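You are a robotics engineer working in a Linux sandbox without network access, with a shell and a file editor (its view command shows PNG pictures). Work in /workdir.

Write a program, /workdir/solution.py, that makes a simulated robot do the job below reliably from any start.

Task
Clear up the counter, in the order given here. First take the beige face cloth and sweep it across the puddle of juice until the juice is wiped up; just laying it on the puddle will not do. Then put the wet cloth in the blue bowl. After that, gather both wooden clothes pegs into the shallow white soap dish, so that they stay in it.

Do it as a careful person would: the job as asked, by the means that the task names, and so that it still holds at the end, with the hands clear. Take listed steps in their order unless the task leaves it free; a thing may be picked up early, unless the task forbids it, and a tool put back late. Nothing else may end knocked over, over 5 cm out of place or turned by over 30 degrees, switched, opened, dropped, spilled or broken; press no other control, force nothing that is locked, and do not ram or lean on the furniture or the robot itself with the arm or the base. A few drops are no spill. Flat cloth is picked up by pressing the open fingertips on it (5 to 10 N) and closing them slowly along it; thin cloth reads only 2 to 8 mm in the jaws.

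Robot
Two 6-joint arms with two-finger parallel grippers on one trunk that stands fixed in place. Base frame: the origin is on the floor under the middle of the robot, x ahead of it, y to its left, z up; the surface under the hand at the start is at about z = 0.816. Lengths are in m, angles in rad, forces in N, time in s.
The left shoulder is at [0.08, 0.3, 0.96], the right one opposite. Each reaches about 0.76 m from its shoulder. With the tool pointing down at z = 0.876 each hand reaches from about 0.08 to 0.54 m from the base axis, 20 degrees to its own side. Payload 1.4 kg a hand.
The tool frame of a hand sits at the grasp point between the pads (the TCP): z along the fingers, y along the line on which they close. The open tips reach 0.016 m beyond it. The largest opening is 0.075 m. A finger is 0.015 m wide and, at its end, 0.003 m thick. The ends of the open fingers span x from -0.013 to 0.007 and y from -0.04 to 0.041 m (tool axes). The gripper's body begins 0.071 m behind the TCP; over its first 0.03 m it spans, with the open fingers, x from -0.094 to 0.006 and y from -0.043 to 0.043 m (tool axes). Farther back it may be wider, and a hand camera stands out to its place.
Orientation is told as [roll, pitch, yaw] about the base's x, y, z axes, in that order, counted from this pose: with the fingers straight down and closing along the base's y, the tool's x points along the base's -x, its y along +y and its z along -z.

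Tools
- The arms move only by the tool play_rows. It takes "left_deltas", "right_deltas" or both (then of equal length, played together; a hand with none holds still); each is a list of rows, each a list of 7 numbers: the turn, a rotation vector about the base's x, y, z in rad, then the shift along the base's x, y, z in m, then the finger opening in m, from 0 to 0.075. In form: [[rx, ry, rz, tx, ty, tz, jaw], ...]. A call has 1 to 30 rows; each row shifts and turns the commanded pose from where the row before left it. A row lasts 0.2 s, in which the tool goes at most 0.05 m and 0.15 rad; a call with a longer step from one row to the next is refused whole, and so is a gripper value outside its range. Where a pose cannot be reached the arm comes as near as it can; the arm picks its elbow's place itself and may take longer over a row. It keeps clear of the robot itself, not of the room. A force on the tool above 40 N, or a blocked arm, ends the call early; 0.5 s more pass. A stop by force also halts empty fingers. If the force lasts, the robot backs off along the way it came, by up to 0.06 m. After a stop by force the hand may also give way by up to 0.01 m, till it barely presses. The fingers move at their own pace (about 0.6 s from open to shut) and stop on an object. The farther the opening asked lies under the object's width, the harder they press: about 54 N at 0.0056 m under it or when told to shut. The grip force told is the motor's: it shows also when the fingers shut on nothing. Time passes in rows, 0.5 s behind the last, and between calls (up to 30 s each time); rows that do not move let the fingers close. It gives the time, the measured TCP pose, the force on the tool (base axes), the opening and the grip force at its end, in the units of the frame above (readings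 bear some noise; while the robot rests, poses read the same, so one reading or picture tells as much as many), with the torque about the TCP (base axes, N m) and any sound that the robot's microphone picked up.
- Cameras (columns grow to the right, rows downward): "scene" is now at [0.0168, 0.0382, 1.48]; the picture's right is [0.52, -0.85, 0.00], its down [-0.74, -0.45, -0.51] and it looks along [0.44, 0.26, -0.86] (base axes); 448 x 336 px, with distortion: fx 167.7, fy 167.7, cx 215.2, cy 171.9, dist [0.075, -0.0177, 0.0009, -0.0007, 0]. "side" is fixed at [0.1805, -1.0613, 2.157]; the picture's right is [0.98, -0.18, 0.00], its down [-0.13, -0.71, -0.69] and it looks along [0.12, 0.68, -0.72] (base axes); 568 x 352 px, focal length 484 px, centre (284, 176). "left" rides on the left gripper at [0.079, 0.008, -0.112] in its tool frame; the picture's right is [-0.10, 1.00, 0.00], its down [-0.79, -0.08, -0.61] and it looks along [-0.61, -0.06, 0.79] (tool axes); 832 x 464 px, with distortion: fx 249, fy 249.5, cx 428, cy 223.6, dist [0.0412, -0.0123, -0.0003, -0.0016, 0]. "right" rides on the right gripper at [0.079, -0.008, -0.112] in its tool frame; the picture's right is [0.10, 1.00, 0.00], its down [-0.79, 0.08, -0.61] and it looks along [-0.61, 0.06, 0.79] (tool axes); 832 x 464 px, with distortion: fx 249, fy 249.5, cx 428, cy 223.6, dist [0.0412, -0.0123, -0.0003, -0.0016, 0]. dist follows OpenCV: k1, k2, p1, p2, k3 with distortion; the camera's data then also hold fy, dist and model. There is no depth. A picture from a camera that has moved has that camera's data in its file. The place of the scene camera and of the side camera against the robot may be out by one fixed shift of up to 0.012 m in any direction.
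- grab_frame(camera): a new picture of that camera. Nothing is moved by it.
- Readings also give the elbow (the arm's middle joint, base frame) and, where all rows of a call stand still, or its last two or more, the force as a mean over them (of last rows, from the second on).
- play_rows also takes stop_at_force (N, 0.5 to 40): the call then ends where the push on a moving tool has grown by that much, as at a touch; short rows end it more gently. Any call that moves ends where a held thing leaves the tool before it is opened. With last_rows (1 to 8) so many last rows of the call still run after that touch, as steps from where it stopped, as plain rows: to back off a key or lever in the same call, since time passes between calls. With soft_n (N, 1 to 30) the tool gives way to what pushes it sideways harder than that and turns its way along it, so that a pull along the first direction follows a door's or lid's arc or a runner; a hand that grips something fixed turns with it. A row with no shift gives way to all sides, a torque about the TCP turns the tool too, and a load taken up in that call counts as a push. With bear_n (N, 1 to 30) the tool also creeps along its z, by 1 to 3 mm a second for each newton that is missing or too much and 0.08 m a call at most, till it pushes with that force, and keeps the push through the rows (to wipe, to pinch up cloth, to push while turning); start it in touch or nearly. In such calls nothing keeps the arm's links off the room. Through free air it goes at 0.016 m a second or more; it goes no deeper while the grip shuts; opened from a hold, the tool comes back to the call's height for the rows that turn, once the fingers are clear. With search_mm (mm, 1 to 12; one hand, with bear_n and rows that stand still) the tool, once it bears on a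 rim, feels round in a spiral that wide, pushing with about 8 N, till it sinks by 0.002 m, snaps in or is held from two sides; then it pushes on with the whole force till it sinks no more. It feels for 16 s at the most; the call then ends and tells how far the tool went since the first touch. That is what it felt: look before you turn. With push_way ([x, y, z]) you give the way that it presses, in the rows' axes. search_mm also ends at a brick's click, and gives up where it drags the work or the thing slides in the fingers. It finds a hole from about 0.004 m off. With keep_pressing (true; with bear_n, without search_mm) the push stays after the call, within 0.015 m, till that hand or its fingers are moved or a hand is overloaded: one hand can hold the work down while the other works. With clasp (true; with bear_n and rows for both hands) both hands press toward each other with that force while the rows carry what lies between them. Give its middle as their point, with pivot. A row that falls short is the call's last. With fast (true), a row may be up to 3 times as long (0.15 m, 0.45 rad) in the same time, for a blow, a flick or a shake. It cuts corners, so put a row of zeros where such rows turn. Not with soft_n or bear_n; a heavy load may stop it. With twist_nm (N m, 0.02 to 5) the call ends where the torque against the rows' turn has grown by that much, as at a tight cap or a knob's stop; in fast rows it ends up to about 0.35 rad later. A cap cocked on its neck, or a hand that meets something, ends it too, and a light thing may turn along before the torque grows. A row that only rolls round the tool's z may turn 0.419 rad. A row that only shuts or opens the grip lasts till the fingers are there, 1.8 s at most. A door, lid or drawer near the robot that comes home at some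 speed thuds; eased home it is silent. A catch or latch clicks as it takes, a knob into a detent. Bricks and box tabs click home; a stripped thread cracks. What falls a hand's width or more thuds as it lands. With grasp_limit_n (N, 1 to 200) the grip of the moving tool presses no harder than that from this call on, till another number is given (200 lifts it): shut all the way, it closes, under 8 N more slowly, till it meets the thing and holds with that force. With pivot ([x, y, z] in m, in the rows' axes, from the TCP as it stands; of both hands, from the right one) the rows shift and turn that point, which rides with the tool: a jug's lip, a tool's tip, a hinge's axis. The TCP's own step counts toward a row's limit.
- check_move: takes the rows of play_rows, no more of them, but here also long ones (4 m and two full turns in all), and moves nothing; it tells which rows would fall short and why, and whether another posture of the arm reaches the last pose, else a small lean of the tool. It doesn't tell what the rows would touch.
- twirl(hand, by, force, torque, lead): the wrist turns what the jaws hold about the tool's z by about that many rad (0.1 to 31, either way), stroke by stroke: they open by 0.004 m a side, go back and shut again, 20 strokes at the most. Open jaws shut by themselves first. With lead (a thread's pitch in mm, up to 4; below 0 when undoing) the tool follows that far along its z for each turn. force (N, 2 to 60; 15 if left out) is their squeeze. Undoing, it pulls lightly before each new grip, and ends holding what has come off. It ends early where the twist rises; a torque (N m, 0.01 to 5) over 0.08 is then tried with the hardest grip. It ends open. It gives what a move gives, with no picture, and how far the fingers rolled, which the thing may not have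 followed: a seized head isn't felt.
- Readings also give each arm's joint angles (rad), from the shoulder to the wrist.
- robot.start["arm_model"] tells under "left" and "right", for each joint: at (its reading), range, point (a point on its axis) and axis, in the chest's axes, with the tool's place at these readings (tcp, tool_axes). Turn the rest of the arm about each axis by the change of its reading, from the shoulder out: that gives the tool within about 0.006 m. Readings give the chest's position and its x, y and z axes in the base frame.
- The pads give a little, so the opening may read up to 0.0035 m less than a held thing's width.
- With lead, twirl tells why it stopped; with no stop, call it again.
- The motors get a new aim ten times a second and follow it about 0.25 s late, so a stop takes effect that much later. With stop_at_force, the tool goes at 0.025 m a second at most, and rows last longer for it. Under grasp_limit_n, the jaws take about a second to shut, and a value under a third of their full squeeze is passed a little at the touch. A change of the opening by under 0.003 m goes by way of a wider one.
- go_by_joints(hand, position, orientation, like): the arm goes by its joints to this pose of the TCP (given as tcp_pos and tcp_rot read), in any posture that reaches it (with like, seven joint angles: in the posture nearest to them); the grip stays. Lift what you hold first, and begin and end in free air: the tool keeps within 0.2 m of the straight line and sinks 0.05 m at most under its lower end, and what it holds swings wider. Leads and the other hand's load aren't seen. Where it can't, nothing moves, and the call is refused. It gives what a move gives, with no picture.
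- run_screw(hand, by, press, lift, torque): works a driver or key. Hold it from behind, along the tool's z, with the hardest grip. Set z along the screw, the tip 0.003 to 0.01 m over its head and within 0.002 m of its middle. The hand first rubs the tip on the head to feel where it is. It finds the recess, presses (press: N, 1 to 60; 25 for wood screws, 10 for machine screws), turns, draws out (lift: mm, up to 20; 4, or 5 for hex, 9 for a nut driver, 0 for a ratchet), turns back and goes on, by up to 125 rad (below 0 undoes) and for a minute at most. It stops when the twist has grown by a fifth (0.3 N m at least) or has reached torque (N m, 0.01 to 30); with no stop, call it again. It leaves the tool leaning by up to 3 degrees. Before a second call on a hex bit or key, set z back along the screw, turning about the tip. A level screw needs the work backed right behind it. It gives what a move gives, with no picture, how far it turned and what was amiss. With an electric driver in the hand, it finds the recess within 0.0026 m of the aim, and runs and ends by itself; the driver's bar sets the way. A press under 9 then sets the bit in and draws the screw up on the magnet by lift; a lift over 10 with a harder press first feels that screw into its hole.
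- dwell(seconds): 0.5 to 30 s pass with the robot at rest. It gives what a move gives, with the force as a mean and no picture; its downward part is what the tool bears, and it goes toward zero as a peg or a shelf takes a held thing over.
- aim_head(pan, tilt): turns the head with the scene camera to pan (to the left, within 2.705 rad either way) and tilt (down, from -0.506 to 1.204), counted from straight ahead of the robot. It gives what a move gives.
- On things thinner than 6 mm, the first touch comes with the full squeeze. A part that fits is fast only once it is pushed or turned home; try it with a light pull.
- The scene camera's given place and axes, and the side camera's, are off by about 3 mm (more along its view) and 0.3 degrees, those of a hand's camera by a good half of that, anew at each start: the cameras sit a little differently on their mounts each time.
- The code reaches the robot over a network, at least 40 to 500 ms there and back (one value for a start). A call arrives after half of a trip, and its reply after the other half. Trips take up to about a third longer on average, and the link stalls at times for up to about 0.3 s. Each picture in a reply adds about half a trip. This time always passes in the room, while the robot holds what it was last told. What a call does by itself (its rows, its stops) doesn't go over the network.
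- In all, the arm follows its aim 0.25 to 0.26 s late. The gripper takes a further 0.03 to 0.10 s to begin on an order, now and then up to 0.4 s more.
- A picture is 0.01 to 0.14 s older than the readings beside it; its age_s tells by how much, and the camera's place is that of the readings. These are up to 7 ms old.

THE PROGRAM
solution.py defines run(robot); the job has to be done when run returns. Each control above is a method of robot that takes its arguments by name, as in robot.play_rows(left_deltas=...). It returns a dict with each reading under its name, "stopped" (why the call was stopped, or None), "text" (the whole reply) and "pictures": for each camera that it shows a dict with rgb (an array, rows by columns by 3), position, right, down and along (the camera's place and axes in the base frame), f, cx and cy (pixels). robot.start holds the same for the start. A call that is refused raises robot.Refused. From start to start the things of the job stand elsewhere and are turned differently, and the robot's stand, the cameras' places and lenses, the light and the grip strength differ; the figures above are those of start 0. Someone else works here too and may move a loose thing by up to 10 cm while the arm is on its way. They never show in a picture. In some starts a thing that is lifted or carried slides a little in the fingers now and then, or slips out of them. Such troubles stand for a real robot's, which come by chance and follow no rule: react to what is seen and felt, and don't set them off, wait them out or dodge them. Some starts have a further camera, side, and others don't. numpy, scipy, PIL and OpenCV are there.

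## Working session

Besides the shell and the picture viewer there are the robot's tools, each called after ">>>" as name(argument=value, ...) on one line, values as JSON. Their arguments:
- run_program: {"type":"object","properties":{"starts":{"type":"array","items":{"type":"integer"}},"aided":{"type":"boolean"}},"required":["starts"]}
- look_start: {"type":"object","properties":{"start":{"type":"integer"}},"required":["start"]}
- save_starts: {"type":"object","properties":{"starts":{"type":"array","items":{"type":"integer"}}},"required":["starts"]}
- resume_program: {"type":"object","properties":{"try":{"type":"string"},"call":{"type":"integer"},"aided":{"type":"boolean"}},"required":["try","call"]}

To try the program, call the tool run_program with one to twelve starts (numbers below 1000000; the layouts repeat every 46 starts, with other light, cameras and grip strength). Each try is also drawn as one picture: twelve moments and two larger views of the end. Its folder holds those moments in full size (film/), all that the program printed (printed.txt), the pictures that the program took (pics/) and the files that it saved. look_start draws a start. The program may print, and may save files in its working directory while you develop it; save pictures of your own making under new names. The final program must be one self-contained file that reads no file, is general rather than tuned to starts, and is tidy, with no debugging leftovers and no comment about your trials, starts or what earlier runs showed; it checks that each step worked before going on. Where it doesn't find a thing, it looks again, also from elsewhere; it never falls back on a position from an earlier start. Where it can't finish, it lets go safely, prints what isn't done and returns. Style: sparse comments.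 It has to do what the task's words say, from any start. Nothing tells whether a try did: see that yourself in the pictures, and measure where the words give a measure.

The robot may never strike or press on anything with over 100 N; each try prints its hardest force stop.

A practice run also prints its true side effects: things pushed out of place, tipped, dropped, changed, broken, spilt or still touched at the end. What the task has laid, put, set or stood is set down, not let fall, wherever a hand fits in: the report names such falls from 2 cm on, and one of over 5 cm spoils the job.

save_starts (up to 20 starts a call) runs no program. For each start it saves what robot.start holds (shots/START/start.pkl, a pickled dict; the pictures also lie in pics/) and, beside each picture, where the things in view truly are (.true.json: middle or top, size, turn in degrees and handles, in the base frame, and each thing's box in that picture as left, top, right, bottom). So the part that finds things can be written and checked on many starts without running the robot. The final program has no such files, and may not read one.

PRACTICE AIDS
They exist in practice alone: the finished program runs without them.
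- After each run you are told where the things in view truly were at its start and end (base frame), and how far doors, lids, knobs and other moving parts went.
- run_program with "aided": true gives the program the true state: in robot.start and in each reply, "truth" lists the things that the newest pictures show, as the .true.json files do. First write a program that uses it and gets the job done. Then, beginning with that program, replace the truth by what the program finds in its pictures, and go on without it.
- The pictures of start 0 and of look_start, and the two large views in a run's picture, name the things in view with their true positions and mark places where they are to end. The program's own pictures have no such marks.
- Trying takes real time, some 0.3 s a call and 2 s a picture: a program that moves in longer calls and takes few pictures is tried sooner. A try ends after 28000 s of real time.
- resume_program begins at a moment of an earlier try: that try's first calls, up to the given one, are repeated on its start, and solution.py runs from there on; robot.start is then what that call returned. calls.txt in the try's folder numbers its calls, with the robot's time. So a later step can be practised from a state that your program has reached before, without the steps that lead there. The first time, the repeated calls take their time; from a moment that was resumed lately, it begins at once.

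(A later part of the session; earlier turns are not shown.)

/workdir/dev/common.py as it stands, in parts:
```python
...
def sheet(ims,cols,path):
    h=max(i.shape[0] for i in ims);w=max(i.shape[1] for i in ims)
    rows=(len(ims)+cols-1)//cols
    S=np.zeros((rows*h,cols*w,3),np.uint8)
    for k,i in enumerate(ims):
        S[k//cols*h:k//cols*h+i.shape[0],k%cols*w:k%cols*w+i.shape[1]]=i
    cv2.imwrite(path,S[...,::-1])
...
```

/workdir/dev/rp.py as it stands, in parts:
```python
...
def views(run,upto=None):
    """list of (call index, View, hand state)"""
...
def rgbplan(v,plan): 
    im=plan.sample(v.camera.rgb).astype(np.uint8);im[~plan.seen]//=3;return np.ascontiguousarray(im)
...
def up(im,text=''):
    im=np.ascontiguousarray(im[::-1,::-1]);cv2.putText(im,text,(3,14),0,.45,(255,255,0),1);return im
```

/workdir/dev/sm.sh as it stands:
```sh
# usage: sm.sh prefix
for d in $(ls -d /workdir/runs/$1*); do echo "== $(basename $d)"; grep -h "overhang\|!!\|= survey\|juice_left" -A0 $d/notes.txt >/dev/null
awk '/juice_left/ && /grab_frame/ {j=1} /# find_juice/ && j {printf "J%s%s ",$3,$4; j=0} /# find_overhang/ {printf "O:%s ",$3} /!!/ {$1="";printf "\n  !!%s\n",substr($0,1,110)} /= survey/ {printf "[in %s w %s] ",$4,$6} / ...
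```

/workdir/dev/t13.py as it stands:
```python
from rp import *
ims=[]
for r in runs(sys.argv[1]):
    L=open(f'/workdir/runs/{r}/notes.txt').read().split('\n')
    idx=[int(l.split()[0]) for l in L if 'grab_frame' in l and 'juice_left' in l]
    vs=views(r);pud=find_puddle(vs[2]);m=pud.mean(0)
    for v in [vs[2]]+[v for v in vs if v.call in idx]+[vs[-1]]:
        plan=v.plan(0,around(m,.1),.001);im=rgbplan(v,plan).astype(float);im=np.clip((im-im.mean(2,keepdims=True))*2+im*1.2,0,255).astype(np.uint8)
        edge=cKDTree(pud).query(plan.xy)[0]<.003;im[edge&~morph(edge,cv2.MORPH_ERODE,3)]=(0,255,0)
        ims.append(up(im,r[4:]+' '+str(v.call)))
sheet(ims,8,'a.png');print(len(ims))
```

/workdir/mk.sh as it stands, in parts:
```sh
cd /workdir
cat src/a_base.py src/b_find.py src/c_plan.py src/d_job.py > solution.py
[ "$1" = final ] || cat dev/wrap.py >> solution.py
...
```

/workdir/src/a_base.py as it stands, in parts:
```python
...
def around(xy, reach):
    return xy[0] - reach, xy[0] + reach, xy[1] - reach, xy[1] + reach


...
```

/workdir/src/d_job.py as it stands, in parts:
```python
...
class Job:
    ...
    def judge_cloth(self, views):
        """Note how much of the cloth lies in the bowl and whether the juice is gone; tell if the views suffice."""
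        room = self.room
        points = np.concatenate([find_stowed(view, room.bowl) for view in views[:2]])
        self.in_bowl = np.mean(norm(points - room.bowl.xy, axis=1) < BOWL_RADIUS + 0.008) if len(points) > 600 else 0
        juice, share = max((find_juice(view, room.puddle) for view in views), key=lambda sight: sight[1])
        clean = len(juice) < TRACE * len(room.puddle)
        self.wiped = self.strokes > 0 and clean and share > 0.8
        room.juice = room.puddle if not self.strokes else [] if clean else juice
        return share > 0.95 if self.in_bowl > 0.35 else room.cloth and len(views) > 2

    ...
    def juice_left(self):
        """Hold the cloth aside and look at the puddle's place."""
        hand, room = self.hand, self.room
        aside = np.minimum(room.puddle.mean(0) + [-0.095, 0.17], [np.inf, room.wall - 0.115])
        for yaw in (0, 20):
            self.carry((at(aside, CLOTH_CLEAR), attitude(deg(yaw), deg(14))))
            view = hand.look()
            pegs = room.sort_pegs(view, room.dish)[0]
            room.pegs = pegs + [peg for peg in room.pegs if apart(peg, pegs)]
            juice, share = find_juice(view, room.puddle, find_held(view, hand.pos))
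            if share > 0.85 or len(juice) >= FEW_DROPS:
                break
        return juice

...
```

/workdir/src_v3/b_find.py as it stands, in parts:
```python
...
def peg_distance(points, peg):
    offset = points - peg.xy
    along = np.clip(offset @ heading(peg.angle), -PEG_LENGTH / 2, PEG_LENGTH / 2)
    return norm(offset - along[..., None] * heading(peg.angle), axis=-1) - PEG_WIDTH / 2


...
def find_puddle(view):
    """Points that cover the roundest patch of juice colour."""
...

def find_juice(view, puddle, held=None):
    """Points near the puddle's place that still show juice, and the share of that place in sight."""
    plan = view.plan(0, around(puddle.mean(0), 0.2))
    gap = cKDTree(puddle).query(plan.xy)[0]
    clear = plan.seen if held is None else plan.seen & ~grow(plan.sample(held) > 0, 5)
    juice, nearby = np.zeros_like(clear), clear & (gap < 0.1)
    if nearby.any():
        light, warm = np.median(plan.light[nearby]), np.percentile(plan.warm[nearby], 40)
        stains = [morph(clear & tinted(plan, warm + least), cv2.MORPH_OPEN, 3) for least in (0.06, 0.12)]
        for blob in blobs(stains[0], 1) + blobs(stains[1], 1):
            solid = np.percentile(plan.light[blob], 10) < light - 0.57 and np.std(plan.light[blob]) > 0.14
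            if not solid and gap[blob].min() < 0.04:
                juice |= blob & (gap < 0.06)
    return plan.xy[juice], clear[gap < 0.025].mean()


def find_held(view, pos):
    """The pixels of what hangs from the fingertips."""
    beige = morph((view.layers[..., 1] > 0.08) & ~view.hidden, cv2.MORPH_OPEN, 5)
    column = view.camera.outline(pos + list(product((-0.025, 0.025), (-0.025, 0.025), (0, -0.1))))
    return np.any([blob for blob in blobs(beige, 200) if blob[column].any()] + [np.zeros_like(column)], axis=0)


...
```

View /workdir/dev/a.png

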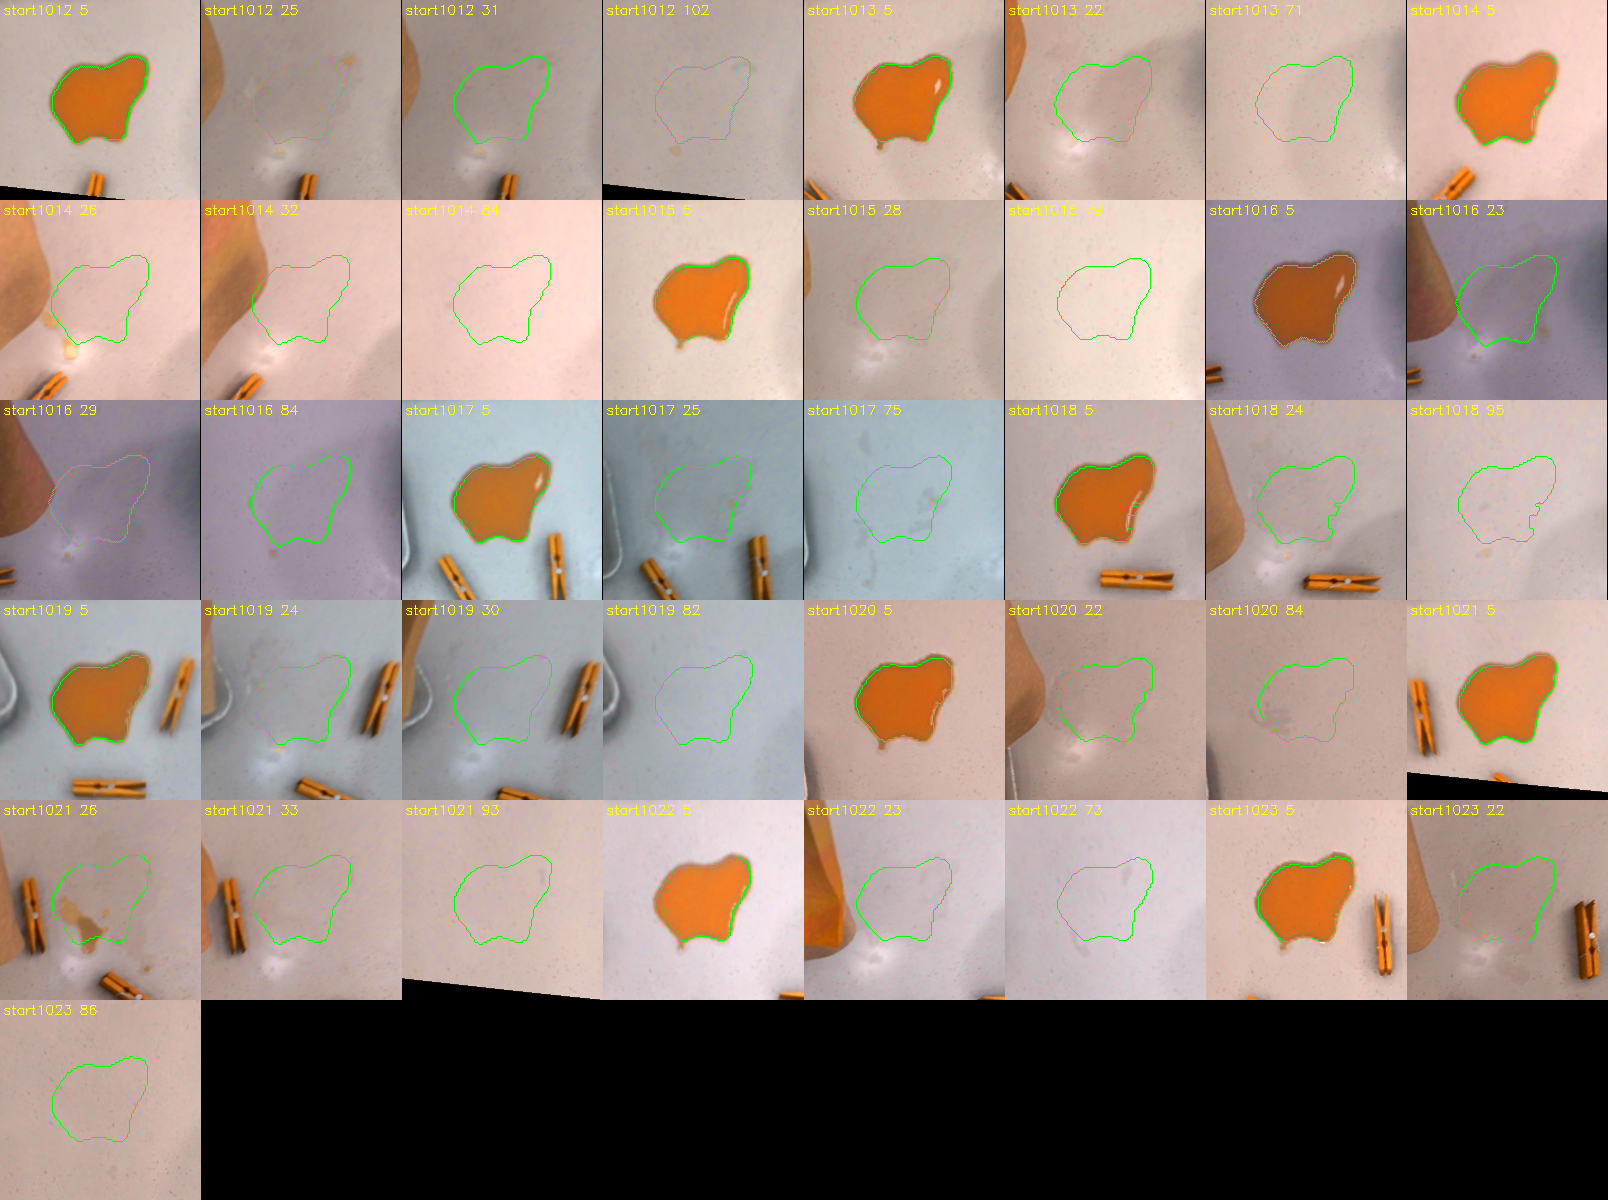

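```bash
cd /workdir && cat dev/nt.sh; for s in 1012:46:60 1018:60:74 1020:37:50 1023:37:50; do IFS=: read r a b <<< "$s"; echo "== $r"; W=170 sh dev/nt.sh 024_start$r $a $b | grep -v "find_bowl\|find_dish\|look_from\|survey/"; done
```

```text
# usage: nt.sh run [from to]
grep -v "grab_frame${NOSPY:+\|  #}" /workdir/runs/$1/notes.txt | sed -e 's#/path/play##; s#/play##; s#run/##g; s#<lambda>##' | awk -v a=${2:-0} -v b=${3:-9999} '{if ($1+0>0) n=$1+0; if(n>=a&&n<=b) print}' | cut -c1-${W:-200}
== 1012
46 123.7 move_peg/travel/follow [0.3609, 0.1331, 0.9153] [  3. -18.  22.] F [0.2, -0.6, 2.5] jaw 0.0399 0.0 
   # find_pegs [[0.368, 0.135, -2.764, 0.0]]
48 126.0 approach/move/follow [0.361, 0.1332, 0.848] [  3. -18.  22.] F [0.4, 0.3, 1.6] jaw 0.0399 0.1 
49 127.4 touch_down/press/shift [0.362, 0.1317, 0.8295] [  3. -18.  22.] F [0.4, 1.5, 4.9] jaw 0.0399 0.1 
50 128.8 move_peg/pick_peg/set_jaw [0.3621, 0.1337, 0.8293] [  3. -19.  22.] F [0.6, 0.5, 3.7] jaw 0.0 38.0 
51 130.0 move_peg/pick_peg/set_jaw [0.364, 0.1311, 0.8294] [  3. -19.  22.] F [-1.5, 1.4, 3.4] jaw 0.0152 0.0 
   !! Setback: the fingers did not shut on the peg alone
52 131.0 work/let_go/set_jaw [0.3661, 0.1283, 0.8294] [  2. -19.  23.] F [-1.5, 1.6, 3.0] jaw 0.0301 0.0 
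53 133.6 let_go/move/follow [0.3591, 0.1314, 0.9517] [  4. -17.  22.] F [-0.8, 1.3, -3.4] jaw 0.0301 0.1 
   # find_pegs [[0.443, 0.117, -2.791, 0.0], [0.389, 0.298, 2.948, 0.0]]
   # find_pegs [[0.444, 0.115, -2.79, 0.0]]
   # find_juice (10, 0.93)
   # find_juice (91, 1.0)
   = survey in_bowl 1.0 wiped False dish [0.382, 0.492, 1.396, 0.828] bowl [0.518, 0.016, 0.064, 0.56] loose [[0.443, 0.117, -2.791, 0.0], [0.389, 0.298, 2.948, 0.0]] lai
59 149.5 move_peg/travel/follow [0.3858, 0.2985, 0.9128] [  0. -16.  -9.] F [-2.0, -0.8, 0.1] jaw 0.0401 0.0 
   # find_pegs [[0.387, 0.294, 2.944, 0.0]]
== 1018
61 178.2 approach/move/follow [0.4031, 0.2253, 0.85] [ -3.   3. -90.] F [1.8, -0.7, 0.7] jaw 0.0401 0.1 
62 179.3 touch_down/approach/shift [0.3999, 0.2264, 0.8466] [ -3.   3. -90.] F [3.7, -2.0, 0.5] jaw 0.0401 0.0 
63 181.1 touch_down/press/shift [0.4, 0.2258, 0.8321] [ -3.   3. -91.] F [2.1, -1.8, 5.2] jaw 0.0401 0.0 
64 182.8 move_peg/pick_peg/set_jaw [0.3961, 0.2265, 0.8322] [ -3.   3. -90.] F [1.9, -1.7, 5.9] jaw 0.0 43.0 
65 184.3 move_peg/pick_peg/set_jaw [0.4003, 0.2256, 0.8322] [ -2.   3. -90.] F [1.7, -1.2, 5.5] jaw 0.0152 0.2 
   !! Setback: the fingers did not shut on the peg alone
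66 185.7 work/let_go/set_jaw [0.407, 0.2252, 0.8322] [ -1.   3. -91.] F [-0.1, 0.0, 4.3] jaw 0.0302 0.1 
67 188.9 let_go/move/follow [0.3969, 0.2286, 0.9518] [ -4.   3. -91.] F [-0.5, 0.7, -3.0] jaw 0.0299 0.0 
   # find_pegs [[0.499, 0.378, 1.632, 0.009], [0.416, 0.166, 1.596, 0.0]]
   # find_pegs [[0.499, 0.375, 1.617, 0.009], [0.416, 0.164, 1.593, 0.0]]
   # find_juice (0, 0.45)
   # find_juice (0, 1.0)
   = survey in_bowl 1.0 wiped True dish [0.512, 0.374, 1.955, 0.752] bowl [0.498, -0.022, 0.071, 0.487] loose [[0.416, 0.166, 1.596, 0.0]] laid [[0.499, 0.375, 1.617, 0.0
73 211.7 move_peg/travel/follow [0.4159, 0.171, 0.9143] [ -3.   3. -86.] F [-3.9, 2.1, 0.6] jaw 0.0401 0.0 
   # find_pegs [[0.421, 0.171, 1.592, 0.0]]
== 1020
37 106.9 move_peg/travel/follow [0.432, 0.2574, 0.9129] [  3.  -1. -75.] F [-1.0, -0.9, 2.5] jaw 0.0403 0.1 
   # find_pegs [[0.424, 0.258, 1.815, 0.0]]
39 109.1 approach/move/follow [0.4218, 0.2596, 0.849] [  3.  -1. -75.] F [0.0, 0.3, 2.4] jaw 0.0403 0.2 
40 110.8 touch_down/press/shift [0.4241, 0.2605, 0.8328] [  3.  -1. -75.] F [1.9, -0.7, 5.9] jaw 0.0403 0.7 
41 112.3 move_peg/pick_peg/set_jaw [0.4202, 0.2596, 0.8324] [  2.  -1. -75.] F [-0.9, -1.7, 6.5] jaw 0.0 38.6 
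42 114.0 move_peg/pick_peg/set_jaw [0.4188, 0.259, 0.8336] [  2.  -0. -76.] F [-0.5, -0.3, 1.0] jaw 0.0149 0.0 
   !! Setback: the fingers did not shut on the peg alone
43 115.0 work/let_go/set_jaw [0.4188, 0.2594, 0.8334] [  2.  -0. -75.] F [-1.7, 0.3, -0.3] jaw 0.0301 0.0 
44 117.8 let_go/move/follow [0.4198, 0.2618, 0.9519] [  1.   0. -75.] F [-2.4, 0.3, -2.7] jaw 0.0301 0.1 
   # find_pegs [[0.407, 0.088, -2.655, 0.0], [0.406, 0.196, 1.81, 0.0]]
   # find_pegs []
   # find_juice (0, 0.38)
   # find_juice (0, 1.0)
   = survey in_bowl 1.0 wiped True dish [0.464, 0.388, 1.676, 0.752] bowl [0.492, -0.054, 0.078, 0.536] loose [[0.407, 0.088, -2.655, 0.0], [0.406, 0.196, 1.81, 0.0]] lai
50 136.5 move_peg/travel/follow [0.4076, 0.1983, 0.9142] [  3.  -1. -75.] F [2.5, -0.7, 2.0] jaw 0.0398 0.1 
   # find_pegs [[0.401, 0.198, 1.812, 0.0]]
== 1023
37 96.6 move_peg/travel/follow [0.4304, 0.309, 0.915] [ -0. -23.  54.] F [3.0, -1.5, 1.6] jaw 0.04 0.0 
   # find_pegs [[0.432, 0.32, 0.984, 0.0], [0.515, 0.214, -3.077, 0.0]]
39 98.8 approach/move/follow [0.4293, 0.313, 0.8493] [ -0. -24.  54.] F [1.0, -0.2, 2.0] jaw 0.04 0.1 
40 100.3 touch_down/press/shift [0.4304, 0.3133, 0.8354] [ -0. -24.  54.] F [-0.2, -2.2, 7.7] jaw 0.04 0.1 
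41 101.9 move_peg/pick_peg/set_jaw [0.428, 0.3161, 0.8352] [  1. -24.  54.] F [1.1, -1.5, 8.8] jaw 0.0 39.0 
42 103.1 move_peg/pick_peg/set_jaw [0.4327, 0.3132, 0.8355] [ -1. -24.  54.] F [-2.0, -0.4, 6.3] jaw 0.0153 0.0 
   !! Setback: the fingers did not shut on the peg alone
43 104.1 work/let_go/set_jaw [0.4382, 0.3091, 0.8361] [ -3. -24.  55.] F [0.0, -2.1, 7.3] jaw 0.03 0.0 
44 106.9 let_go/move/follow [0.4262, 0.3135, 0.9512] [  1. -22.  54.] F [-1.0, 0.6, -2.9] jaw 0.0299 0.0 
   # find_pegs []
   # find_pegs [[0.457, 0.222, -2.535, 0.0], [0.514, 0.211, -3.073, 0.0]]
   # find_juice (0, 0.77)
   # find_juice (0, 1.0)
   = survey in_bowl 1.0 wiped True dish [0.536, 0.51, 1.466, 0.753] bowl [0.506, 0.03, 0.078, 0.587] loose [[0.457, 0.222, -2.535, 0.0], [0.514, 0.211, -3.073, 0.0]] laid
50 123.0 move_peg/travel/follow [0.5075, 0.2069, 0.9185] [  3. -24.   2.] F [0.9, -0.8, 2.3] jaw 0.0398 0.1 
   # find_pegs [[0.516, 0.21, -3.069, 0.0]]
```

```bash
cd /workdir/dev && cat rp.py && cat > t40.py <<'E'
from rp import *
r='024_start1012'
vs=views(r);pud=find_puddle(vs[2]);m=pud.mean(0)
ims=[]
for v in vs:
    if 53<v.call<59:
        plan=v.plan(0,around(m,.13),.001);im=rgbplan(v,plan).copy()
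        ims.append(up(im.copy(),str(v.call)))
        j,sh=find_juice(v,pud)
        if len(j):
            im[cKDTree(j).query(plan.xy)[0]<.0015]=(0,255,0)
        ims.append(up(im,str(len(j))))
sheet(ims,4,'a.png')
E
python3 t40.py
```

```text
import pickle,glob,sys,os
from common import sheet,truth as truth0
for f in sorted(glob.glob('/workdir/src/[a-c]_*.py')): exec(compile(open(f).read(),f,'exec'))
np.set_printoptions(precision=3,suppress=True,linewidth=200)
class Fake:
    pass
def pic(p):
    p=dict(p)
    if 'rgb' not in p: p['rgb']=cv2.imdecode(np.frombuffer(p['png'],np.uint8),1)
    return p
def log(run): return pickle.load(open(glob.glob(f'/workdir/runs/{run}/log.pkl')[0],'rb'))
def views(run,upto=None):
    """list of (call index, View, hand state)"""
    L=log(run);r=Fake();r.start=L[0][2];h=Hand(r);out=[]
    for i,(n,k,rep) in enumerate(L[:upto]):
        if 'left_tcp_pos' in rep: h.reading=rep
        if 'left' in rep.get('pictures',{}):
            v=h.view(pic(rep['pictures']['left']))
            if len(out)==1: h.cast=v.cast
            v.pos,v.rot,v.call,v.opening=h.pos,h.fix@h.read_rot,i,h.opening
            out.append(v)
    return out
def runs(prefix): return sorted((os.path.basename(d) for d in glob.glob(f'/workdir/runs/{prefix}*')),key=lambda s:(s[:3],int(s.split('start')[1])))
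def cached(prefix):
    f=f'/tmp/views_{prefix}.pkl'
    if not os.path.exists(f): pickle.dump({r:views(r) for r in runs(prefix)},open(f,'wb'))
    return pickle.load(open(f,'rb'))
def T(run): return truth0(int(run.split('start')[1])%46)
def rgbplan(v,plan): 
    im=plan.sample(v.camera.rgb).astype(np.uint8);im[~plan.seen]//=3;return np.ascontiguousarray(im)
def px(plan,xy): return (int(round((xy[1]-plan.ys[0])/plan.cell)),int(round((xy[0]-plan.xs[0])/plan.cell)))
def up(im,text=''):
    im=np.ascontiguousarray(im[::-1,::-1]);cv2.putText(im,text,(3,14),0,.45,(255,255,0),1);return im
```

View /workdir/dev/a.png

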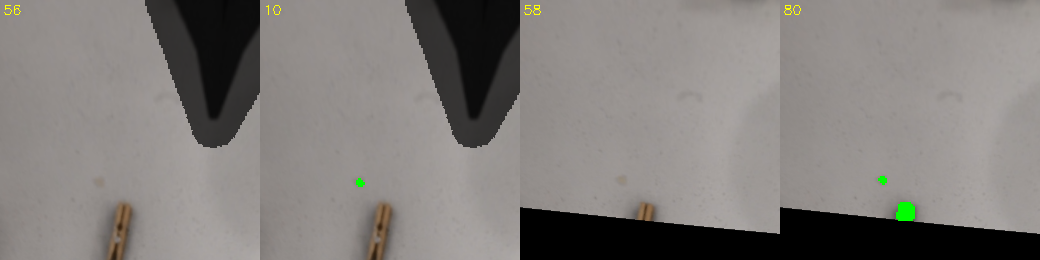

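```bash
cd /workdir && python3 - <<'E'
def sub(f,a,b):
    s=open(f).read(); assert s.count(a)==1,(f,a,s.count(a)); open(f,'w').write(s.replace(a,b))
sub('src/b_find.py','def find_juice(view, puddle, held=None):','def find_juice(view, puddle, pegs, held=None):')
sub('src/b_find.py','''                juice |= blob & (gap < 0.06)
''','''                juice |= blob & (gap < 0.06)
    for peg in pegs:
        juice &= peg_distance(plan.xy, peg) > 0.008
''')
sub('src/d_job.py','''        juice, share = max((find_juice(view, room.puddle) for view in views), key=lambda sight: sight[1])
''','''        juice, share = max((find_juice(view, room.puddle, room.pegs) for view in views), key=lambda sight: sight[1])
''')
sub('src/d_job.py','find_juice(view, room.puddle, find_held(view, hand.pos))','find_juice(view, room.puddle, room.pegs, find_held(view, hand.pos))')
E
awk 'length > 120' src/*.py; sh mk.sh
```

```text
1220 solution.py
```

>>> run_program(starts=[1024,1025,1026,1027,1028,1029,1030,1031,1032,1033,1034,1035])

```text
start 1024: the program ran to its end; ended at 168 s after 76 calls; force stops 0; side effects: none; picture: runs/025_start1024/film.png
truly, at the start (base frame, m): face cloth middle [0.715, 0.378, 0.82]; small plastic bowl middle [0.452, 0.013, 0.852], turned -71.0 degrees; clothes peg middle [0.379, 0.379, 0.821], turned 21.0 degrees; soap dish middle [0.455, 0.513, 0.828], turned 73.0 degrees; clothes peg middle [0.452, 0.168, 0.821], turned -53.0 degrees; top towel drawer middle [0.543, 0.294, 0.657], slid to 0.0 (shut 0.0, open 0.4); nail brush middle [0.68, 0.18, 0.833], turned -5.0 degrees; sponge middle [0.68, 0.07, 0.832]
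truly, at the end (base frame, m): face cloth middle [0.448, 0.011, 0.849]; small plastic bowl middle [0.452, 0.013, 0.852], turned -71.0 degrees; clothes peg middle [0.467, 0.508, 0.83], turned 63.0 degrees; soap dish middle [0.454, 0.513, 0.828], turned 73.0 degrees; clothes peg middle [0.434, 0.511, 0.83], turned 76.0 degrees; nail brush middle [0.68, 0.18, 0.833], turned -5.0 degrees; sponge middle [0.68, 0.07, 0.832]
truly, parts that move: top towel drawer slides from 0 (shut) to 400 (open) mm: 0 at the start, 0 to 0 on the way, 0 at the end; shower gel bottle flip lid turns from 0 (shut) to 150 (open) degrees: -0 at the start, -0 to -0 on the way, -0 at the end; conditioner bottle flip lid turns from 0 (shut) to 150 (open) degrees: -0 at the start, -0 to -0 on the way, -0 at the end; cream cleaner flip lid turns from 0 (shut) to 150 (open) degrees: -0 at the start, -0 to -0 on the way, -0 at the end; second towel drawer slides from 0 (shut) to 400 (open) mm: 0 at the start, 0 to 0 on the way, 0 at the end; spray bottle trigger turns from 0 (shut) to 20 (open) degrees: -0 at the start, -0 to -0 on the way, -0 at the end

start 1025: the program ran to its end; ended at 360 s after 128 calls; force stops 0; side effects: none; picture: runs/025_start1025/film.png
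truly, at the start (base frame, m): face cloth middle [0.765, 0.328, 0.82]; small plastic bowl middle [0.541, -0.021, 0.852], turned 18.0 degrees; clothes peg middle [0.425, 0.325, 0.821], turned -139.0 degrees; soap dish middle [0.426, 0.435, 0.828], turned 88.0 degrees; clothes peg middle [0.411, 0.208, 0.821], turned -54.0 degrees; top towel drawer middle [0.593, 0.244, 0.657], slid to 0.0 (shut 0.0, open 0.4); nail brush middle [0.73, 0.13, 0.833], turned -5.0 degrees; sponge middle [0.73, 0.02, 0.832]; left cupboard door middle [0.409, -0.241, 0.443], turned to 0.0 degrees (shut 0.0, open 95.0)
truly, at the end (base frame, m): face cloth middle [0.544, -0.018, 0.851]; small plastic bowl middle [0.542, -0.022, 0.852], turned 20.0 degrees; clothes peg middle [0.411, 0.419, 0.83], turned -87.0 degrees; soap dish middle [0.426, 0.435, 0.828], turned 88.0 degrees; clothes peg middle [0.441, 0.429, 0.83], turned 90.0 degrees; nail brush middle [0.73, 0.13, 0.833], turned -5.0 degrees; left cupboard door middle [0.409, -0.241, 0.443], turned to 0.0 degrees (shut 0.0, open 95.0)
truly, parts that move: top towel drawer slides from 0 (shut) to 400 (open) mm: 0 at the start, 0 to 0 on the way, 0 at the end; left cupboard door turns from 0 (shut) to 95 (open) degrees: 0 at the start, 0 to 0 on the way, 0 at the end; shower gel bottle flip lid turns from 0 (shut) to 150 (open) degrees: -0 at the start, -0 to -0 on the way, -0 at the end; conditioner bottle flip lid turns from 0 (shut) to 150 (open) degrees: -0 at the start, -0 to -0 on the way, -0 at the end; cream cleaner flip lid turns from 0 (shut) to 150 (open) degrees: -0 at the start, -0 to -0 on the way, -0 at the end; second towel drawer slides from 0 (shut) to 400 (open) mm: 0 at the start, 0 to 0 on the way, 0 at the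 end; soap pump slides from 0 (shut) to 15 (open) mm: -0 at the start, -0 to -0 on the way, -0 at the end

start 1026: the program ran to its end; ended at 191 s after 82 calls; force stops 0; side effects: none; picture: runs/025_start1026/film.png
truly, at the start (base frame, m): face cloth middle [0.765, 0.278, 0.82]; small plastic bowl middle [0.51, -0.093, 0.852], turned -45.0 degrees; clothes peg middle [0.429, 0.173, 0.821], turned -164.0 degrees; soap dish middle [0.446, 0.352, 0.828], turned 3.0 degrees; clothes peg middle [0.42, 0.105, 0.821], turned 87.0 degrees; top towel drawer middle [0.593, 0.194, 0.657], slid to 0.0 (shut 0.0, open 0.4); nail brush middle [0.73, 0.08, 0.833], turned -5.0 degrees; sponge middle [0.73, -0.03, 0.832]; left cupboard door middle [0.409, -0.291, 0.443], turned to 0.0 degrees (shut 0.0, open 95.0)
truly, at the end (base frame, m): face cloth middle [0.507, -0.101, 0.847]; small plastic bowl middle [0.51, -0.093, 0.852], turned -45.0 degrees; clothes peg middle [0.441, 0.335, 0.83], turned -172.0 degrees; soap dish middle [0.446, 0.352, 0.828], turned 3.0 degrees; clothes peg middle [0.439, 0.365, 0.83], turned -172.0 degrees; sponge middle [0.73, -0.03, 0.832]; nail brush middle [0.73, 0.08, 0.833], turned -5.0 degrees; left cupboard door middle [0.409, -0.291, 0.443], turned to 0.0 degrees (shut 0.0, open 95.0)
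truly, parts that move: top towel drawer slides from 0 (shut) to 400 (open) mm: 0 at the start, 0 to 0 on the way, 0 at the end; left cupboard door turns from 0 (shut) to 95 (open) degrees: 0 at the start, 0 to 0 on the way, 0 at the end; shower gel bottle flip lid turns from 0 (shut) to 150 (open) degrees: -0 at the start, -0 to -0 on the way, -0 at the end; conditioner bottle flip lid turns from 0 (shut) to 150 (open) degrees: -0 at the start, -0 to -0 on the way, -0 at the end; second towel drawer slides from 0 (shut) to 400 (open) mm: 0 at the start, 0 to 0 on the way, 0 at the end; cream cleaner flip lid turns from 0 (shut) to 150 (open) degrees: -0 at the start, -0 to -0 on the way, -0 at the end; spray bottle trigger turns from 0 (shut) to 20 (open) degrees: -0 at the start, -0 to -0 on the way, -0 at the end

start 1027: the program ran to its end; ended at 223 s after 86 calls; force stops 0; side effects: none; picture: runs/025_start1027/film.png
truly, at the start (base frame, m): face cloth middle [0.715, 0.278, 0.82]; small plastic bowl middle [0.475, -0.107, 0.852], turned -40.0 degrees; clothes peg middle [0.396, 0.281, 0.821], turned -171.0 degrees; soap dish middle [0.427, 0.414, 0.828], turned 34.0 degrees; clothes peg middle [0.34, 0.139, 0.821], turned -76.0 degrees; top towel drawer middle [0.543, 0.194, 0.657], slid to 0.0 (shut 0.0, open 0.4); nail brush middle [0.68, 0.08, 0.833], turned -5.0 degrees; sponge middle [0.68, -0.03, 0.832]; left cupboard door middle [0.359, -0.291, 0.443], turned to 0.0 degrees (shut 0.0, open 95.0)
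truly, at the end (base frame, m): face cloth middle [0.487, -0.105, 0.85]; small plastic bowl middle [0.475, -0.107, 0.852], turned -40.0 degrees; clothes peg middle [0.428, 0.428, 0.83], turned -170.0 degrees; soap dish middle [0.427, 0.414, 0.828], turned 34.0 degrees; clothes peg middle [0.425, 0.403, 0.83], turned 11.0 degrees; sponge middle [0.68, -0.03, 0.832]; nail brush middle [0.68, 0.08, 0.833], turned -5.0 degrees; left cupboard door middle [0.359, -0.291, 0.443], turned to 0.0 degrees (shut 0.0, open 95.0); top towel drawer middle [0.543, 0.194, 0.657], slid to 0.0 (shut 0.0, open 0.4)
truly, parts that move: top towel drawer slides from 0 (shut) to 400 (open) mm: 0 at the start, 0 to 0 on the way, 0 at the end; left cupboard door turns from 0 (shut) to 95 (open) degrees: 0 at the start, 0 to 0 on the way, 0 at the end; shower gel bottle flip lid turns from 0 (shut) to 150 (open) degrees: -0 at the start, -0 to -0 on the way, -0 at the end; conditioner bottle flip lid turns from 0 (shut) to 150 (open) degrees: -0 at the start, -0 to -0 on the way, -0 at the end; cream cleaner flip lid turns from 0 (shut) to 150 (open) degrees: -0 at the start, -0 to -0 on the way, -0 at the end; second towel drawer slides from 0 (shut) to 400 (open) mm: 0 at the start, 0 to 0 on the way, 0 at the end
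[call 62] Setback: the fingers did not shut on the peg alone

start 1028: the program ran to its end; ended at 216 s after 91 calls; force stops 0; side effects: none; picture: runs/025_start1028/film.png
truly, at the start (base frame, m): face cloth middle [0.765, 0.328, 0.82]; small plastic bowl middle [0.512, -0.037, 0.852], turned 57.0 degrees; clothes peg middle [0.39, 0.35, 0.821], turned -99.0 degrees; soap dish middle [0.502, 0.44, 0.828], turned -96.0 degrees; clothes peg middle [0.533, 0.136, 0.821], turned -19.0 degrees; top towel drawer middle [0.593, 0.244, 0.657], slid to 0.0 (shut 0.0, open 0.4); nail brush middle [0.73, 0.13, 0.833], turned -5.0 degrees; sponge middle [0.73, 0.02, 0.832]; left cupboard door middle [0.409, -0.241, 0.443], turned to 0.0 degrees (shut 0.0, open 95.0)
truly, at the end (base frame, m): face cloth middle [0.506, -0.035, 0.849]; small plastic bowl middle [0.512, -0.037, 0.852], turned 57.0 degrees; clothes peg middle [0.53, 0.431, 0.829], turned -102.0 degrees; soap dish middle [0.506, 0.44, 0.828], turned -98.0 degrees; clothes peg middle [0.497, 0.441, 0.83], turned 69.0 degrees; nail brush middle [0.73, 0.13, 0.833], turned -5.0 degrees; left cupboard door middle [0.409, -0.241, 0.443], turned to 0.0 degrees (shut 0.0, open 95.0)
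truly, parts that move: top towel drawer slides from 0 (shut) to 400 (open) mm: 0 at the start, 0 to 0 on the way, 0 at the end; left cupboard door turns from 0 (shut) to 95 (open) degrees: 0 at the start, 0 to 0 on the way, 0 at the end; shower gel bottle flip lid turns from 0 (shut) to 150 (open) degrees: -0 at the start, -0 to -0 on the way, -0 at the end; conditioner bottle flip lid turns from 0 (shut) to 150 (open) degrees: -0 at the start, -0 to -0 on the way, -0 at the end; cream cleaner flip lid turns from 0 (shut) to 150 (open) degrees: -0 at the start, -0 to -0 on the way, -0 at the end; second towel drawer slides from 0 (shut) to 400 (open) mm: 0 at the start, 0 to 0 on the way, 0 at the end
[call 46] Setback: the fingers did not shut on the peg alone

start 1029: the program ran to its end; ended at 166 s after 74 calls; force stops 0; side effects: none; picture: runs/025_start1029/film.png
truly, at the start (base frame, m): face cloth middle [0.765, 0.378, 0.82]; small plastic bowl middle [0.527, 0.054, 0.852], turned -180.0 degrees; clothes peg middle [0.401, 0.364, 0.821], turned 109.0 degrees; soap dish middle [0.512, 0.425, 0.828], turned -147.0 degrees; clothes peg middle [0.43, 0.173, 0.821], turned 158.0 degrees; top towel drawer middle [0.593, 0.294, 0.657], slid to 0.0 (shut 0.0, open 0.4); nail brush middle [0.73, 0.18, 0.833], turned -5.0 degrees; sponge middle [0.73, 0.07, 0.832]
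truly, at the end (base frame, m): face cloth middle [0.529, 0.048, 0.848]; small plastic bowl middle [0.527, 0.054, 0.852], turned -180.0 degrees; clothes peg middle [0.512, 0.442, 0.83], turned -146.0 degrees; soap dish middle [0.512, 0.425, 0.828], turned -147.0 degrees; clothes peg middle [0.519, 0.407, 0.83], turned -147.0 degrees; nail brush middle [0.73, 0.18, 0.833], turned -5.0 degrees; sponge middle [0.73, 0.07, 0.832]
truly, parts that move: top towel drawer slides from 0 (shut) to 400 (open) mm: 0 at the start, 0 to 0 on the way, 0 at the end; shower gel bottle flip lid turns from 0 (shut) to 150 (open) degrees: -0 at the start, -0 to -0 on the way, -0 at the end; conditioner bottle flip lid turns from 0 (shut) to 150 (open) degrees: -0 at the start, -0 to -0 on the way, -0 at the end; cream cleaner flip lid turns from 0 (shut) to 150 (open) degrees: -0 at the start, -0 to -0 on the way, -0 at the end; second towel drawer slides from 0 (shut) to 400 (open) mm: 0 at the start, 0 to 0 on the way, 0 at the end; spray bottle trigger turns from 0 (shut) to 20 (open) degrees: -0 at the start, -0 to -0 on the way, -0 at the end

start 1030: the program ran to its end; ended at 193 s after 75 calls; force stops 0; side effects: none; picture: runs/025_start1030/film.png
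truly, at the start (base frame, m): face cloth middle [0.765, 0.328, 0.82]; small plastic bowl middle [0.485, -0.069, 0.852], turned -33.0 degrees; clothes peg middle [0.412, 0.354, 0.821], turned 100.0 degrees; soap dish middle [0.538, 0.377, 0.828], turned 117.0 degrees; clothes peg middle [0.407, 0.19, 0.821], turned -145.0 degrees; top towel drawer middle [0.593, 0.244, 0.657], slid to 0.0 (shut 0.0, open 0.4); nail brush middle [0.73, 0.13, 0.833], turned -5.0 degrees; sponge middle [0.73, 0.02, 0.832]; left cupboard door middle [0.409, -0.241, 0.443], turned to 0.0 degrees (shut 0.0, open 95.0)
truly, at the end (base frame, m): face cloth middle [0.484, -0.073, 0.849]; small plastic bowl middle [0.485, -0.069, 0.852], turned -33.0 degrees; clothes peg middle [0.527, 0.383, 0.83], turned -56.0 degrees; soap dish middle [0.542, 0.379, 0.828], turned 117.0 degrees; clothes peg middle [0.563, 0.389, 0.829], turned 117.0 degrees; nail brush middle [0.73, 0.13, 0.833], turned -5.0 degrees; left cupboard door middle [0.409, -0.241, 0.443], turned to 0.0 degrees (shut 0.0, open 95.0)
truly, parts that move: top towel drawer slides from 0 (shut) to 400 (open) mm: 0 at the start, 0 to 0 on the way, 0 at the end; left cupboard door turns from 0 (shut) to 95 (open) degrees: 0 at the start, 0 to 0 on the way, 0 at the end; shower gel bottle flip lid turns from 0 (shut) to 150 (open) degrees: -0 at the start, -0 to -0 on the way, -0 at the end; conditioner bottle flip lid turns from 0 (shut) to 150 (open) degrees: -0 at the start, -0 to -0 on the way, -0 at the end; cream cleaner flip lid turns from 0 (shut) to 150 (open) degrees: -0 at the start, -0 to -0 on the way, -0 at the end; second towel drawer slides from 0 (shut) to 400 (open) mm: 0 at the start, 0 to 0 on the way, 0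 at the end

start 1031: the program ran to its end; ended at 263 s after 95 calls; force stops 0; side effects: none; picture: runs/025_start1031/film.png
truly, at the start (base frame, m): face cloth middle [0.765, 0.328, 0.82]; small plastic bowl middle [0.532, 0.007, 0.852], turned 112.0 degrees; clothes peg middle [0.395, 0.268, 0.821], turned -114.0 degrees; soap dish middle [0.52, 0.388, 0.828], turned 160.0 degrees; clothes peg middle [0.464, 0.225, 0.821], turned -122.0 degrees; top towel drawer middle [0.593, 0.244, 0.657], slid to 0.0 (shut 0.0, open 0.4); nail brush middle [0.73, 0.13, 0.833], turned -5.0 degrees; sponge middle [0.73, 0.02, 0.832]; left cupboard door middle [0.409, -0.241, 0.443], turned to 0.0 degrees (shut 0.0, open 95.0)
truly, at the end (base frame, m): face cloth middle [0.53, 0.002, 0.848]; small plastic bowl middle [0.532, 0.007, 0.852], turned 112.0 degrees; clothes peg middle [0.522, 0.416, 0.83], turned 173.0 degrees; soap dish middle [0.52, 0.393, 0.828], turned 161.0 degrees; clothes peg middle [0.514, 0.387, 0.83], turned 173.0 degrees; nail brush middle [0.73, 0.13, 0.833], turned -5.0 degrees; left cupboard door middle [0.409, -0.241, 0.443], turned to 0.0 degrees (shut 0.0, open 95.0)
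truly, parts that move: top towel drawer slides from 0 (shut) to 400 (open) mm: 0 at the start, 0 to 0 on the way, 0 at the end; left cupboard door turns from 0 (shut) to 95 (open) degrees: 0 at the start, 0 to 0 on the way, 0 at the end; shower gel bottle flip lid turns from 0 (shut) to 150 (open) degrees: -0 at the start, -0 to -0 on the way, -0 at the end; conditioner bottle flip lid turns from 0 (shut) to 150 (open) degrees: -0 at the start, -0 to -0 on the way, -0 at the end; cream cleaner flip lid turns from 0 (shut) to 150 (open) degrees: -0 at the start, -0 to -0 on the way, -0 at the end; second towel drawer slides from 0 (shut) to 400 (open) mm: 0 at the start, 0 to 0 on the way, 0 at the end; spray bottle trigger turns from 0 (shut) to 20 (open) degrees: -0 at the start, -0 to -0 on the way, -0 at the end

start 1032: the program ran to its end; ended at 183 s after 77 calls; force stops 0; side effects: none; picture: runs/025_start1032/film.png
truly, at the start (base frame, m): face cloth middle [0.765, 0.328, 0.82]; small plastic bowl middle [0.549, 0.014, 0.852], turned -99.0 degrees; clothes peg middle [0.421, 0.325, 0.821], turned 36.0 degrees; soap dish middle [0.428, 0.443, 0.828], turned 107.0 degrees; clothes peg middle [0.413, 0.145, 0.821], turned 21.0 degrees; top towel drawer middle [0.593, 0.244, 0.657], slid to 0.0 (shut 0.0, open 0.4); nail brush middle [0.73, 0.13, 0.833], turned -5.0 degrees; sponge middle [0.73, 0.02, 0.832]; left cupboard door middle [0.409, -0.241, 0.443], turned to 0.0 degrees (shut 0.0, open 95.0)
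truly, at the end (base frame, m): face cloth middle [0.539, 0.002, 0.85]; small plastic bowl middle [0.549, 0.014, 0.852], turned -99.0 degrees; clothes peg middle [0.441, 0.44, 0.83], turned 92.0 degrees; soap dish middle [0.428, 0.443, 0.828], turned 107.0 degrees; clothes peg middle [0.413, 0.444, 0.83], turned 93.0 degrees; nail brush middle [0.73, 0.13, 0.833], turned -5.0 degrees; left cupboard door middle [0.409, -0.241, 0.443], turned to 0.0 degrees (shut 0.0, open 95.0)
truly, parts that move: top towel drawer slides from 0 (shut) to 400 (open) mm: 0 at the start, 0 to 0 on the way, 0 at the end; left cupboard door turns from 0 (shut) to 95 (open) degrees: 0 at the start, 0 to 0 on the way, 0 at the end; shower gel bottle flip lid turns from 0 (shut) to 150 (open) degrees: -0 at the start, -0 to -0 on the way, -0 at the end; conditioner bottle flip lid turns from 0 (shut) to 150 (open) degrees: -0 at the start, -0 to -0 on the way, -0 at the end; cream cleaner flip lid turns from 0 (shut) to 150 (open) degrees: -0 at the start, -0 to -0 on the way, -0 at the end; second towel drawer slides from 0 (shut) to 400 (open) mm: 0 at the start, 0 to 0 on the way, 0 at the end; spray bottle trigger turns from 0 (shut) to 20 (open) degrees: -0 at the start, -0 to -0 on the way, -0 at the end

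start 1033: the program ran to its end; ended at 174 s after 72 calls; force stops 0; side effects: none; picture: runs/025_start1033/film.png
truly, at the start (base frame, m): face cloth middle [0.765, 0.328, 0.82]; small plastic bowl middle [0.52, 0.005, 0.852], turned 146.0 degrees; clothes peg middle [0.475, 0.19, 0.821], turned 78.0 degrees; soap dish middle [0.467, 0.423, 0.828], turned 73.0 degrees; clothes peg middle [0.395, 0.268, 0.821], turned 103.0 degrees; top towel drawer middle [0.593, 0.244, 0.657], slid to 0.0 (shut 0.0, open 0.4); nail brush middle [0.73, 0.13, 0.833], turned -5.0 degrees; sponge middle [0.73, 0.02, 0.832]; left cupboard door middle [0.409, -0.241, 0.443], turned to 0.0 degrees (shut 0.0, open 95.0)
truly, at the end (base frame, m): face cloth middle [0.516, -0.007, 0.85]; small plastic bowl middle [0.52, 0.005, 0.852], turned 146.0 degrees; clothes peg middle [0.458, 0.435, 0.83], turned -97.0 degrees; soap dish middle [0.467, 0.423, 0.828], turned 73.0 degrees; clothes peg middle [0.482, 0.42, 0.83], turned -97.0 degrees; nail brush middle [0.73, 0.13, 0.833], turned -5.0 degrees; left cupboard door middle [0.409, -0.241, 0.443], turned to 0.0 degrees (shut 0.0, open 95.0)
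truly, parts that move: top towel drawer slides from 0 (shut) to 400 (open) mm: 0 at the start, 0 to 0 on the way, 0 at the end; left cupboard door turns from 0 (shut) to 95 (open) degrees: 0 at the start, 0 to 0 on the way, 0 at the end; shower gel bottle flip lid turns from 0 (shut) to 150 (open) degrees: -0 at the start, -0 to -0 on the way, -0 at the end; second towel drawer slides from 0 (shut) to 400 (open) mm: 0 at the start, 0 to 0 on the way, 0 at the end; conditioner bottle flip lid turns from 0 (shut) to 150 (open) degrees: -0 at the start, -0 to -0 on the way, -0 at the end; cream cleaner flip lid turns from 0 (shut) to 150 (open) degrees: -0 at the start, -0 to -0 on the way, -0 at the end; spray bottle trigger turns from 0 (shut) to 20 (open) degrees: -0 at the start, -0 to -0 on the way, -0 at the end

start 1034: the program ran to its end; ended at 240 s after 99 calls; force stops 0; side effects: none; picture: runs/025_start1034/film.png
truly, at the start (base frame, m): face cloth middle [0.715, 0.328, 0.82]; small plastic bowl middle [0.465, -0.069, 0.852], turned -98.0 degrees; clothes peg middle [0.402, 0.248, 0.821], turned -18.0 degrees; soap dish middle [0.508, 0.412, 0.828], turned 98.0 degrees; clothes peg middle [0.383, 0.081, 0.821], turned 119.0 degrees; top towel drawer middle [0.543, 0.244, 0.657], slid to 0.0 (shut 0.0, open 0.4); nail brush middle [0.68, 0.13, 0.833], turned -5.0 degrees; sponge middle [0.68, 0.02, 0.832]; left cupboard door middle [0.359, -0.241, 0.443], turned to 0.0 degrees (shut 0.0, open 95.0)
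truly, at the end (base frame, m): face cloth middle [0.467, -0.056, 0.854]; small plastic bowl middle [0.465, -0.069, 0.852], turned -98.0 degrees; clothes peg middle [0.494, 0.412, 0.83], turned 87.0 degrees; soap dish middle [0.507, 0.412, 0.828], turned 98.0 degrees; clothes peg middle [0.525, 0.414, 0.83], turned -94.0 degrees; nail brush middle [0.68, 0.13, 0.833], turned -5.0 degrees; sponge middle [0.68, 0.02, 0.832]; left cupboard door middle [0.359, -0.241, 0.443], turned to 0.0 degrees (shut 0.0, open 95.0)
truly, parts that move: top towel drawer slides from 0 (shut) to 400 (open) mm: 0 at the start, 0 to 0 on the way, 0 at the end; left cupboard door turns from 0 (shut) to 95 (open) degrees: 0 at the start, 0 to 0 on the way, 0 at the end; shower gel bottle flip lid turns from 0 (shut) to 150 (open) degrees: -0 at the start, -0 to -0 on the way, -0 at the end; second towel drawer slides from 0 (shut) to 400 (open) mm: 0 at the start, 0 to 0 on the way, 0 at the end; conditioner bottle flip lid turns from 0 (shut) to 150 (open) degrees: -0 at the start, -0 to -0 on the way, -0 at the end; cream cleaner flip lid turns from 0 (shut) to 150 (open) degrees: -0 at the start, -0 to -0 on the way, -0 at the end; spray bottle trigger turns from 0 (shut) to 20 (open) degrees: -0 at the start, -0 to -0 on the way, -0 at the end

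start 1035: the program ran to its end; ended at 224 s after 83 calls; force stops 0; side effects: none; picture: runs/025_start1035/film.png
truly, at the start (base frame, m): face cloth middle [0.765, 0.328, 0.82]; small plastic bowl middle [0.517, -0.077, 0.852], turned 39.0 degrees; clothes peg middle [0.441, 0.269, 0.821], turned 37.0 degrees; soap dish middle [0.482, 0.423, 0.828], turned 11.0 degrees; clothes peg middle [0.428, 0.192, 0.821], turned 10.0 degrees; top towel drawer middle [0.593, 0.244, 0.657], slid to 0.0 (shut 0.0, open 0.4); nail brush middle [0.73, 0.13, 0.833], turned -5.0 degrees; sponge middle [0.73, 0.02, 0.832]; left cupboard door middle [0.409, -0.241, 0.443], turned to 0.0 degrees (shut 0.0, open 95.0)
truly, at the end (base frame, m): face cloth middle [0.51, -0.085, 0.847]; small plastic bowl middle [0.517, -0.077, 0.852], turned 39.0 degrees; clothes peg middle [0.475, 0.439, 0.83], turned 16.0 degrees; soap dish middle [0.481, 0.425, 0.828], turned 11.0 degrees; clothes peg middle [0.481, 0.415, 0.83], turned 16.0 degrees; nail brush middle [0.73, 0.13, 0.833], turned -5.0 degrees; left cupboard door middle [0.409, -0.241, 0.443], turned to 0.0 degrees (shut 0.0, open 95.0)
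truly, parts that move: top towel drawer slides from 0 (shut) to 400 (open) mm: 0 at the start, 0 to 0 on the way, 0 at the end; left cupboard door turns from 0 (shut) to 95 (open) degrees: 0 at the start, 0 to 0 on the way, 0 at the end; shower gel bottle flip lid turns from 0 (shut) to 150 (open) degrees: -0 at the start, -0 to -0 on the way, -0 at the end; conditioner bottle flip lid turns from 0 (shut) to 150 (open) degrees: -0 at the start, -0 to -0 on the way, -0 at the end; cream cleaner flip lid turns from 0 (shut) to 150 (open) degrees: -0 at the start, -0 to -0 on the way, -0 at the end; second towel drawer slides from 0 (shut) to 400 (open) mm: 0 at the start, 0 to 0 on the way, 0 at the end
```

```bash
cd /workdir && sh dev/sm.sh 025 && cd dev && python3 t13.py 025
```

```text
== 025_start1024
[in 0 w False] P0.0037/53.9 J(0,1.0) O:None [in 1.0 w True] [in 1.0 w True] [in 1.0 w True] 
== 025_start1025
[in 0 w False] P0.0036/60.3 J(126,1.0) J(134,1.0) J(98,1.0) J(77,1.0) O:None [in 1.0 w False] P0.0083/34.9 J(0,0.86) O:[-0.7, O:None [in 1.0 w True] [in 1.0 w True] [in 1.0 w True] 
== 025_start1026
[in 0 w False] P0.004/40.7 J(27,1.0) J(0,1.0) O:None [in 1.0 w True] [in 1.0 w True] [in 1.0 w True] 
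== 025_start1027
[in 0 w False] P0.0072/14.3 J(0,0.87) O:None [in 1.0 w True] [in 1.0 w True] 
  !! Setback: the fingers did not shut on the peg alone
[in 1.0 w True] [in 1.0 w True] 
== 025_start1028
[in 0 w False] P0.0042/59.9 J(0,0.95) O:None [in 1.0 w True] 
  !! Setback: the fingers did not shut on the peg alone
[in 1.0 w True] [in 1.0 w True] [in 1.0 w True] 
== 025_start1029
[in 0 w False] P0.0039/56.2 J(0,1.0) O:None [in 1.0 w True] [in 1.0 w True] [in 1.0 w True] 
== 025_start1030
[in 0 w False] P0.0037/43.5 J(0,1.0) O:None [in 1.0 w True] [in 1.0 w True] [in 1.0 w True] 
== 025_start1031
[in 0 w False] P0.0039/42.8 J(95,1.0) J(62,1.0) J(25,1.0) J(0,0.99) O:None [in 1.0 w True] [in 1.0 w True] [in 1.0 w True] 
== 025_start1032
[in 0 w False] P0.0038/57.6 J(0,0.94) O:None [in 1.0 w True] [in 1.0 w True] [in 1.0 w True] 
== 025_start1033
[in 0 w False] P0.0037/55.7 J(0,1.0) O:None [in 1.0 w True] [in 1.0 w True] [in 1.0 w True] 
== 025_start1034
[in 0 w False] P0.0069/7.1 J(0,1.0) O:None [in 0.92 w True] P0.0107/48.0 O:None [in 1.0 w True] [in 1.0 w True] [in 1.0 w True] 
== 025_start1035
[in 0 w False] P0.0037/53.8 J(164,0.99) J(0,0.96) O:None [in 1.0 w True] [in 1.0 w True] [in 1.0 w True] 
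45
```

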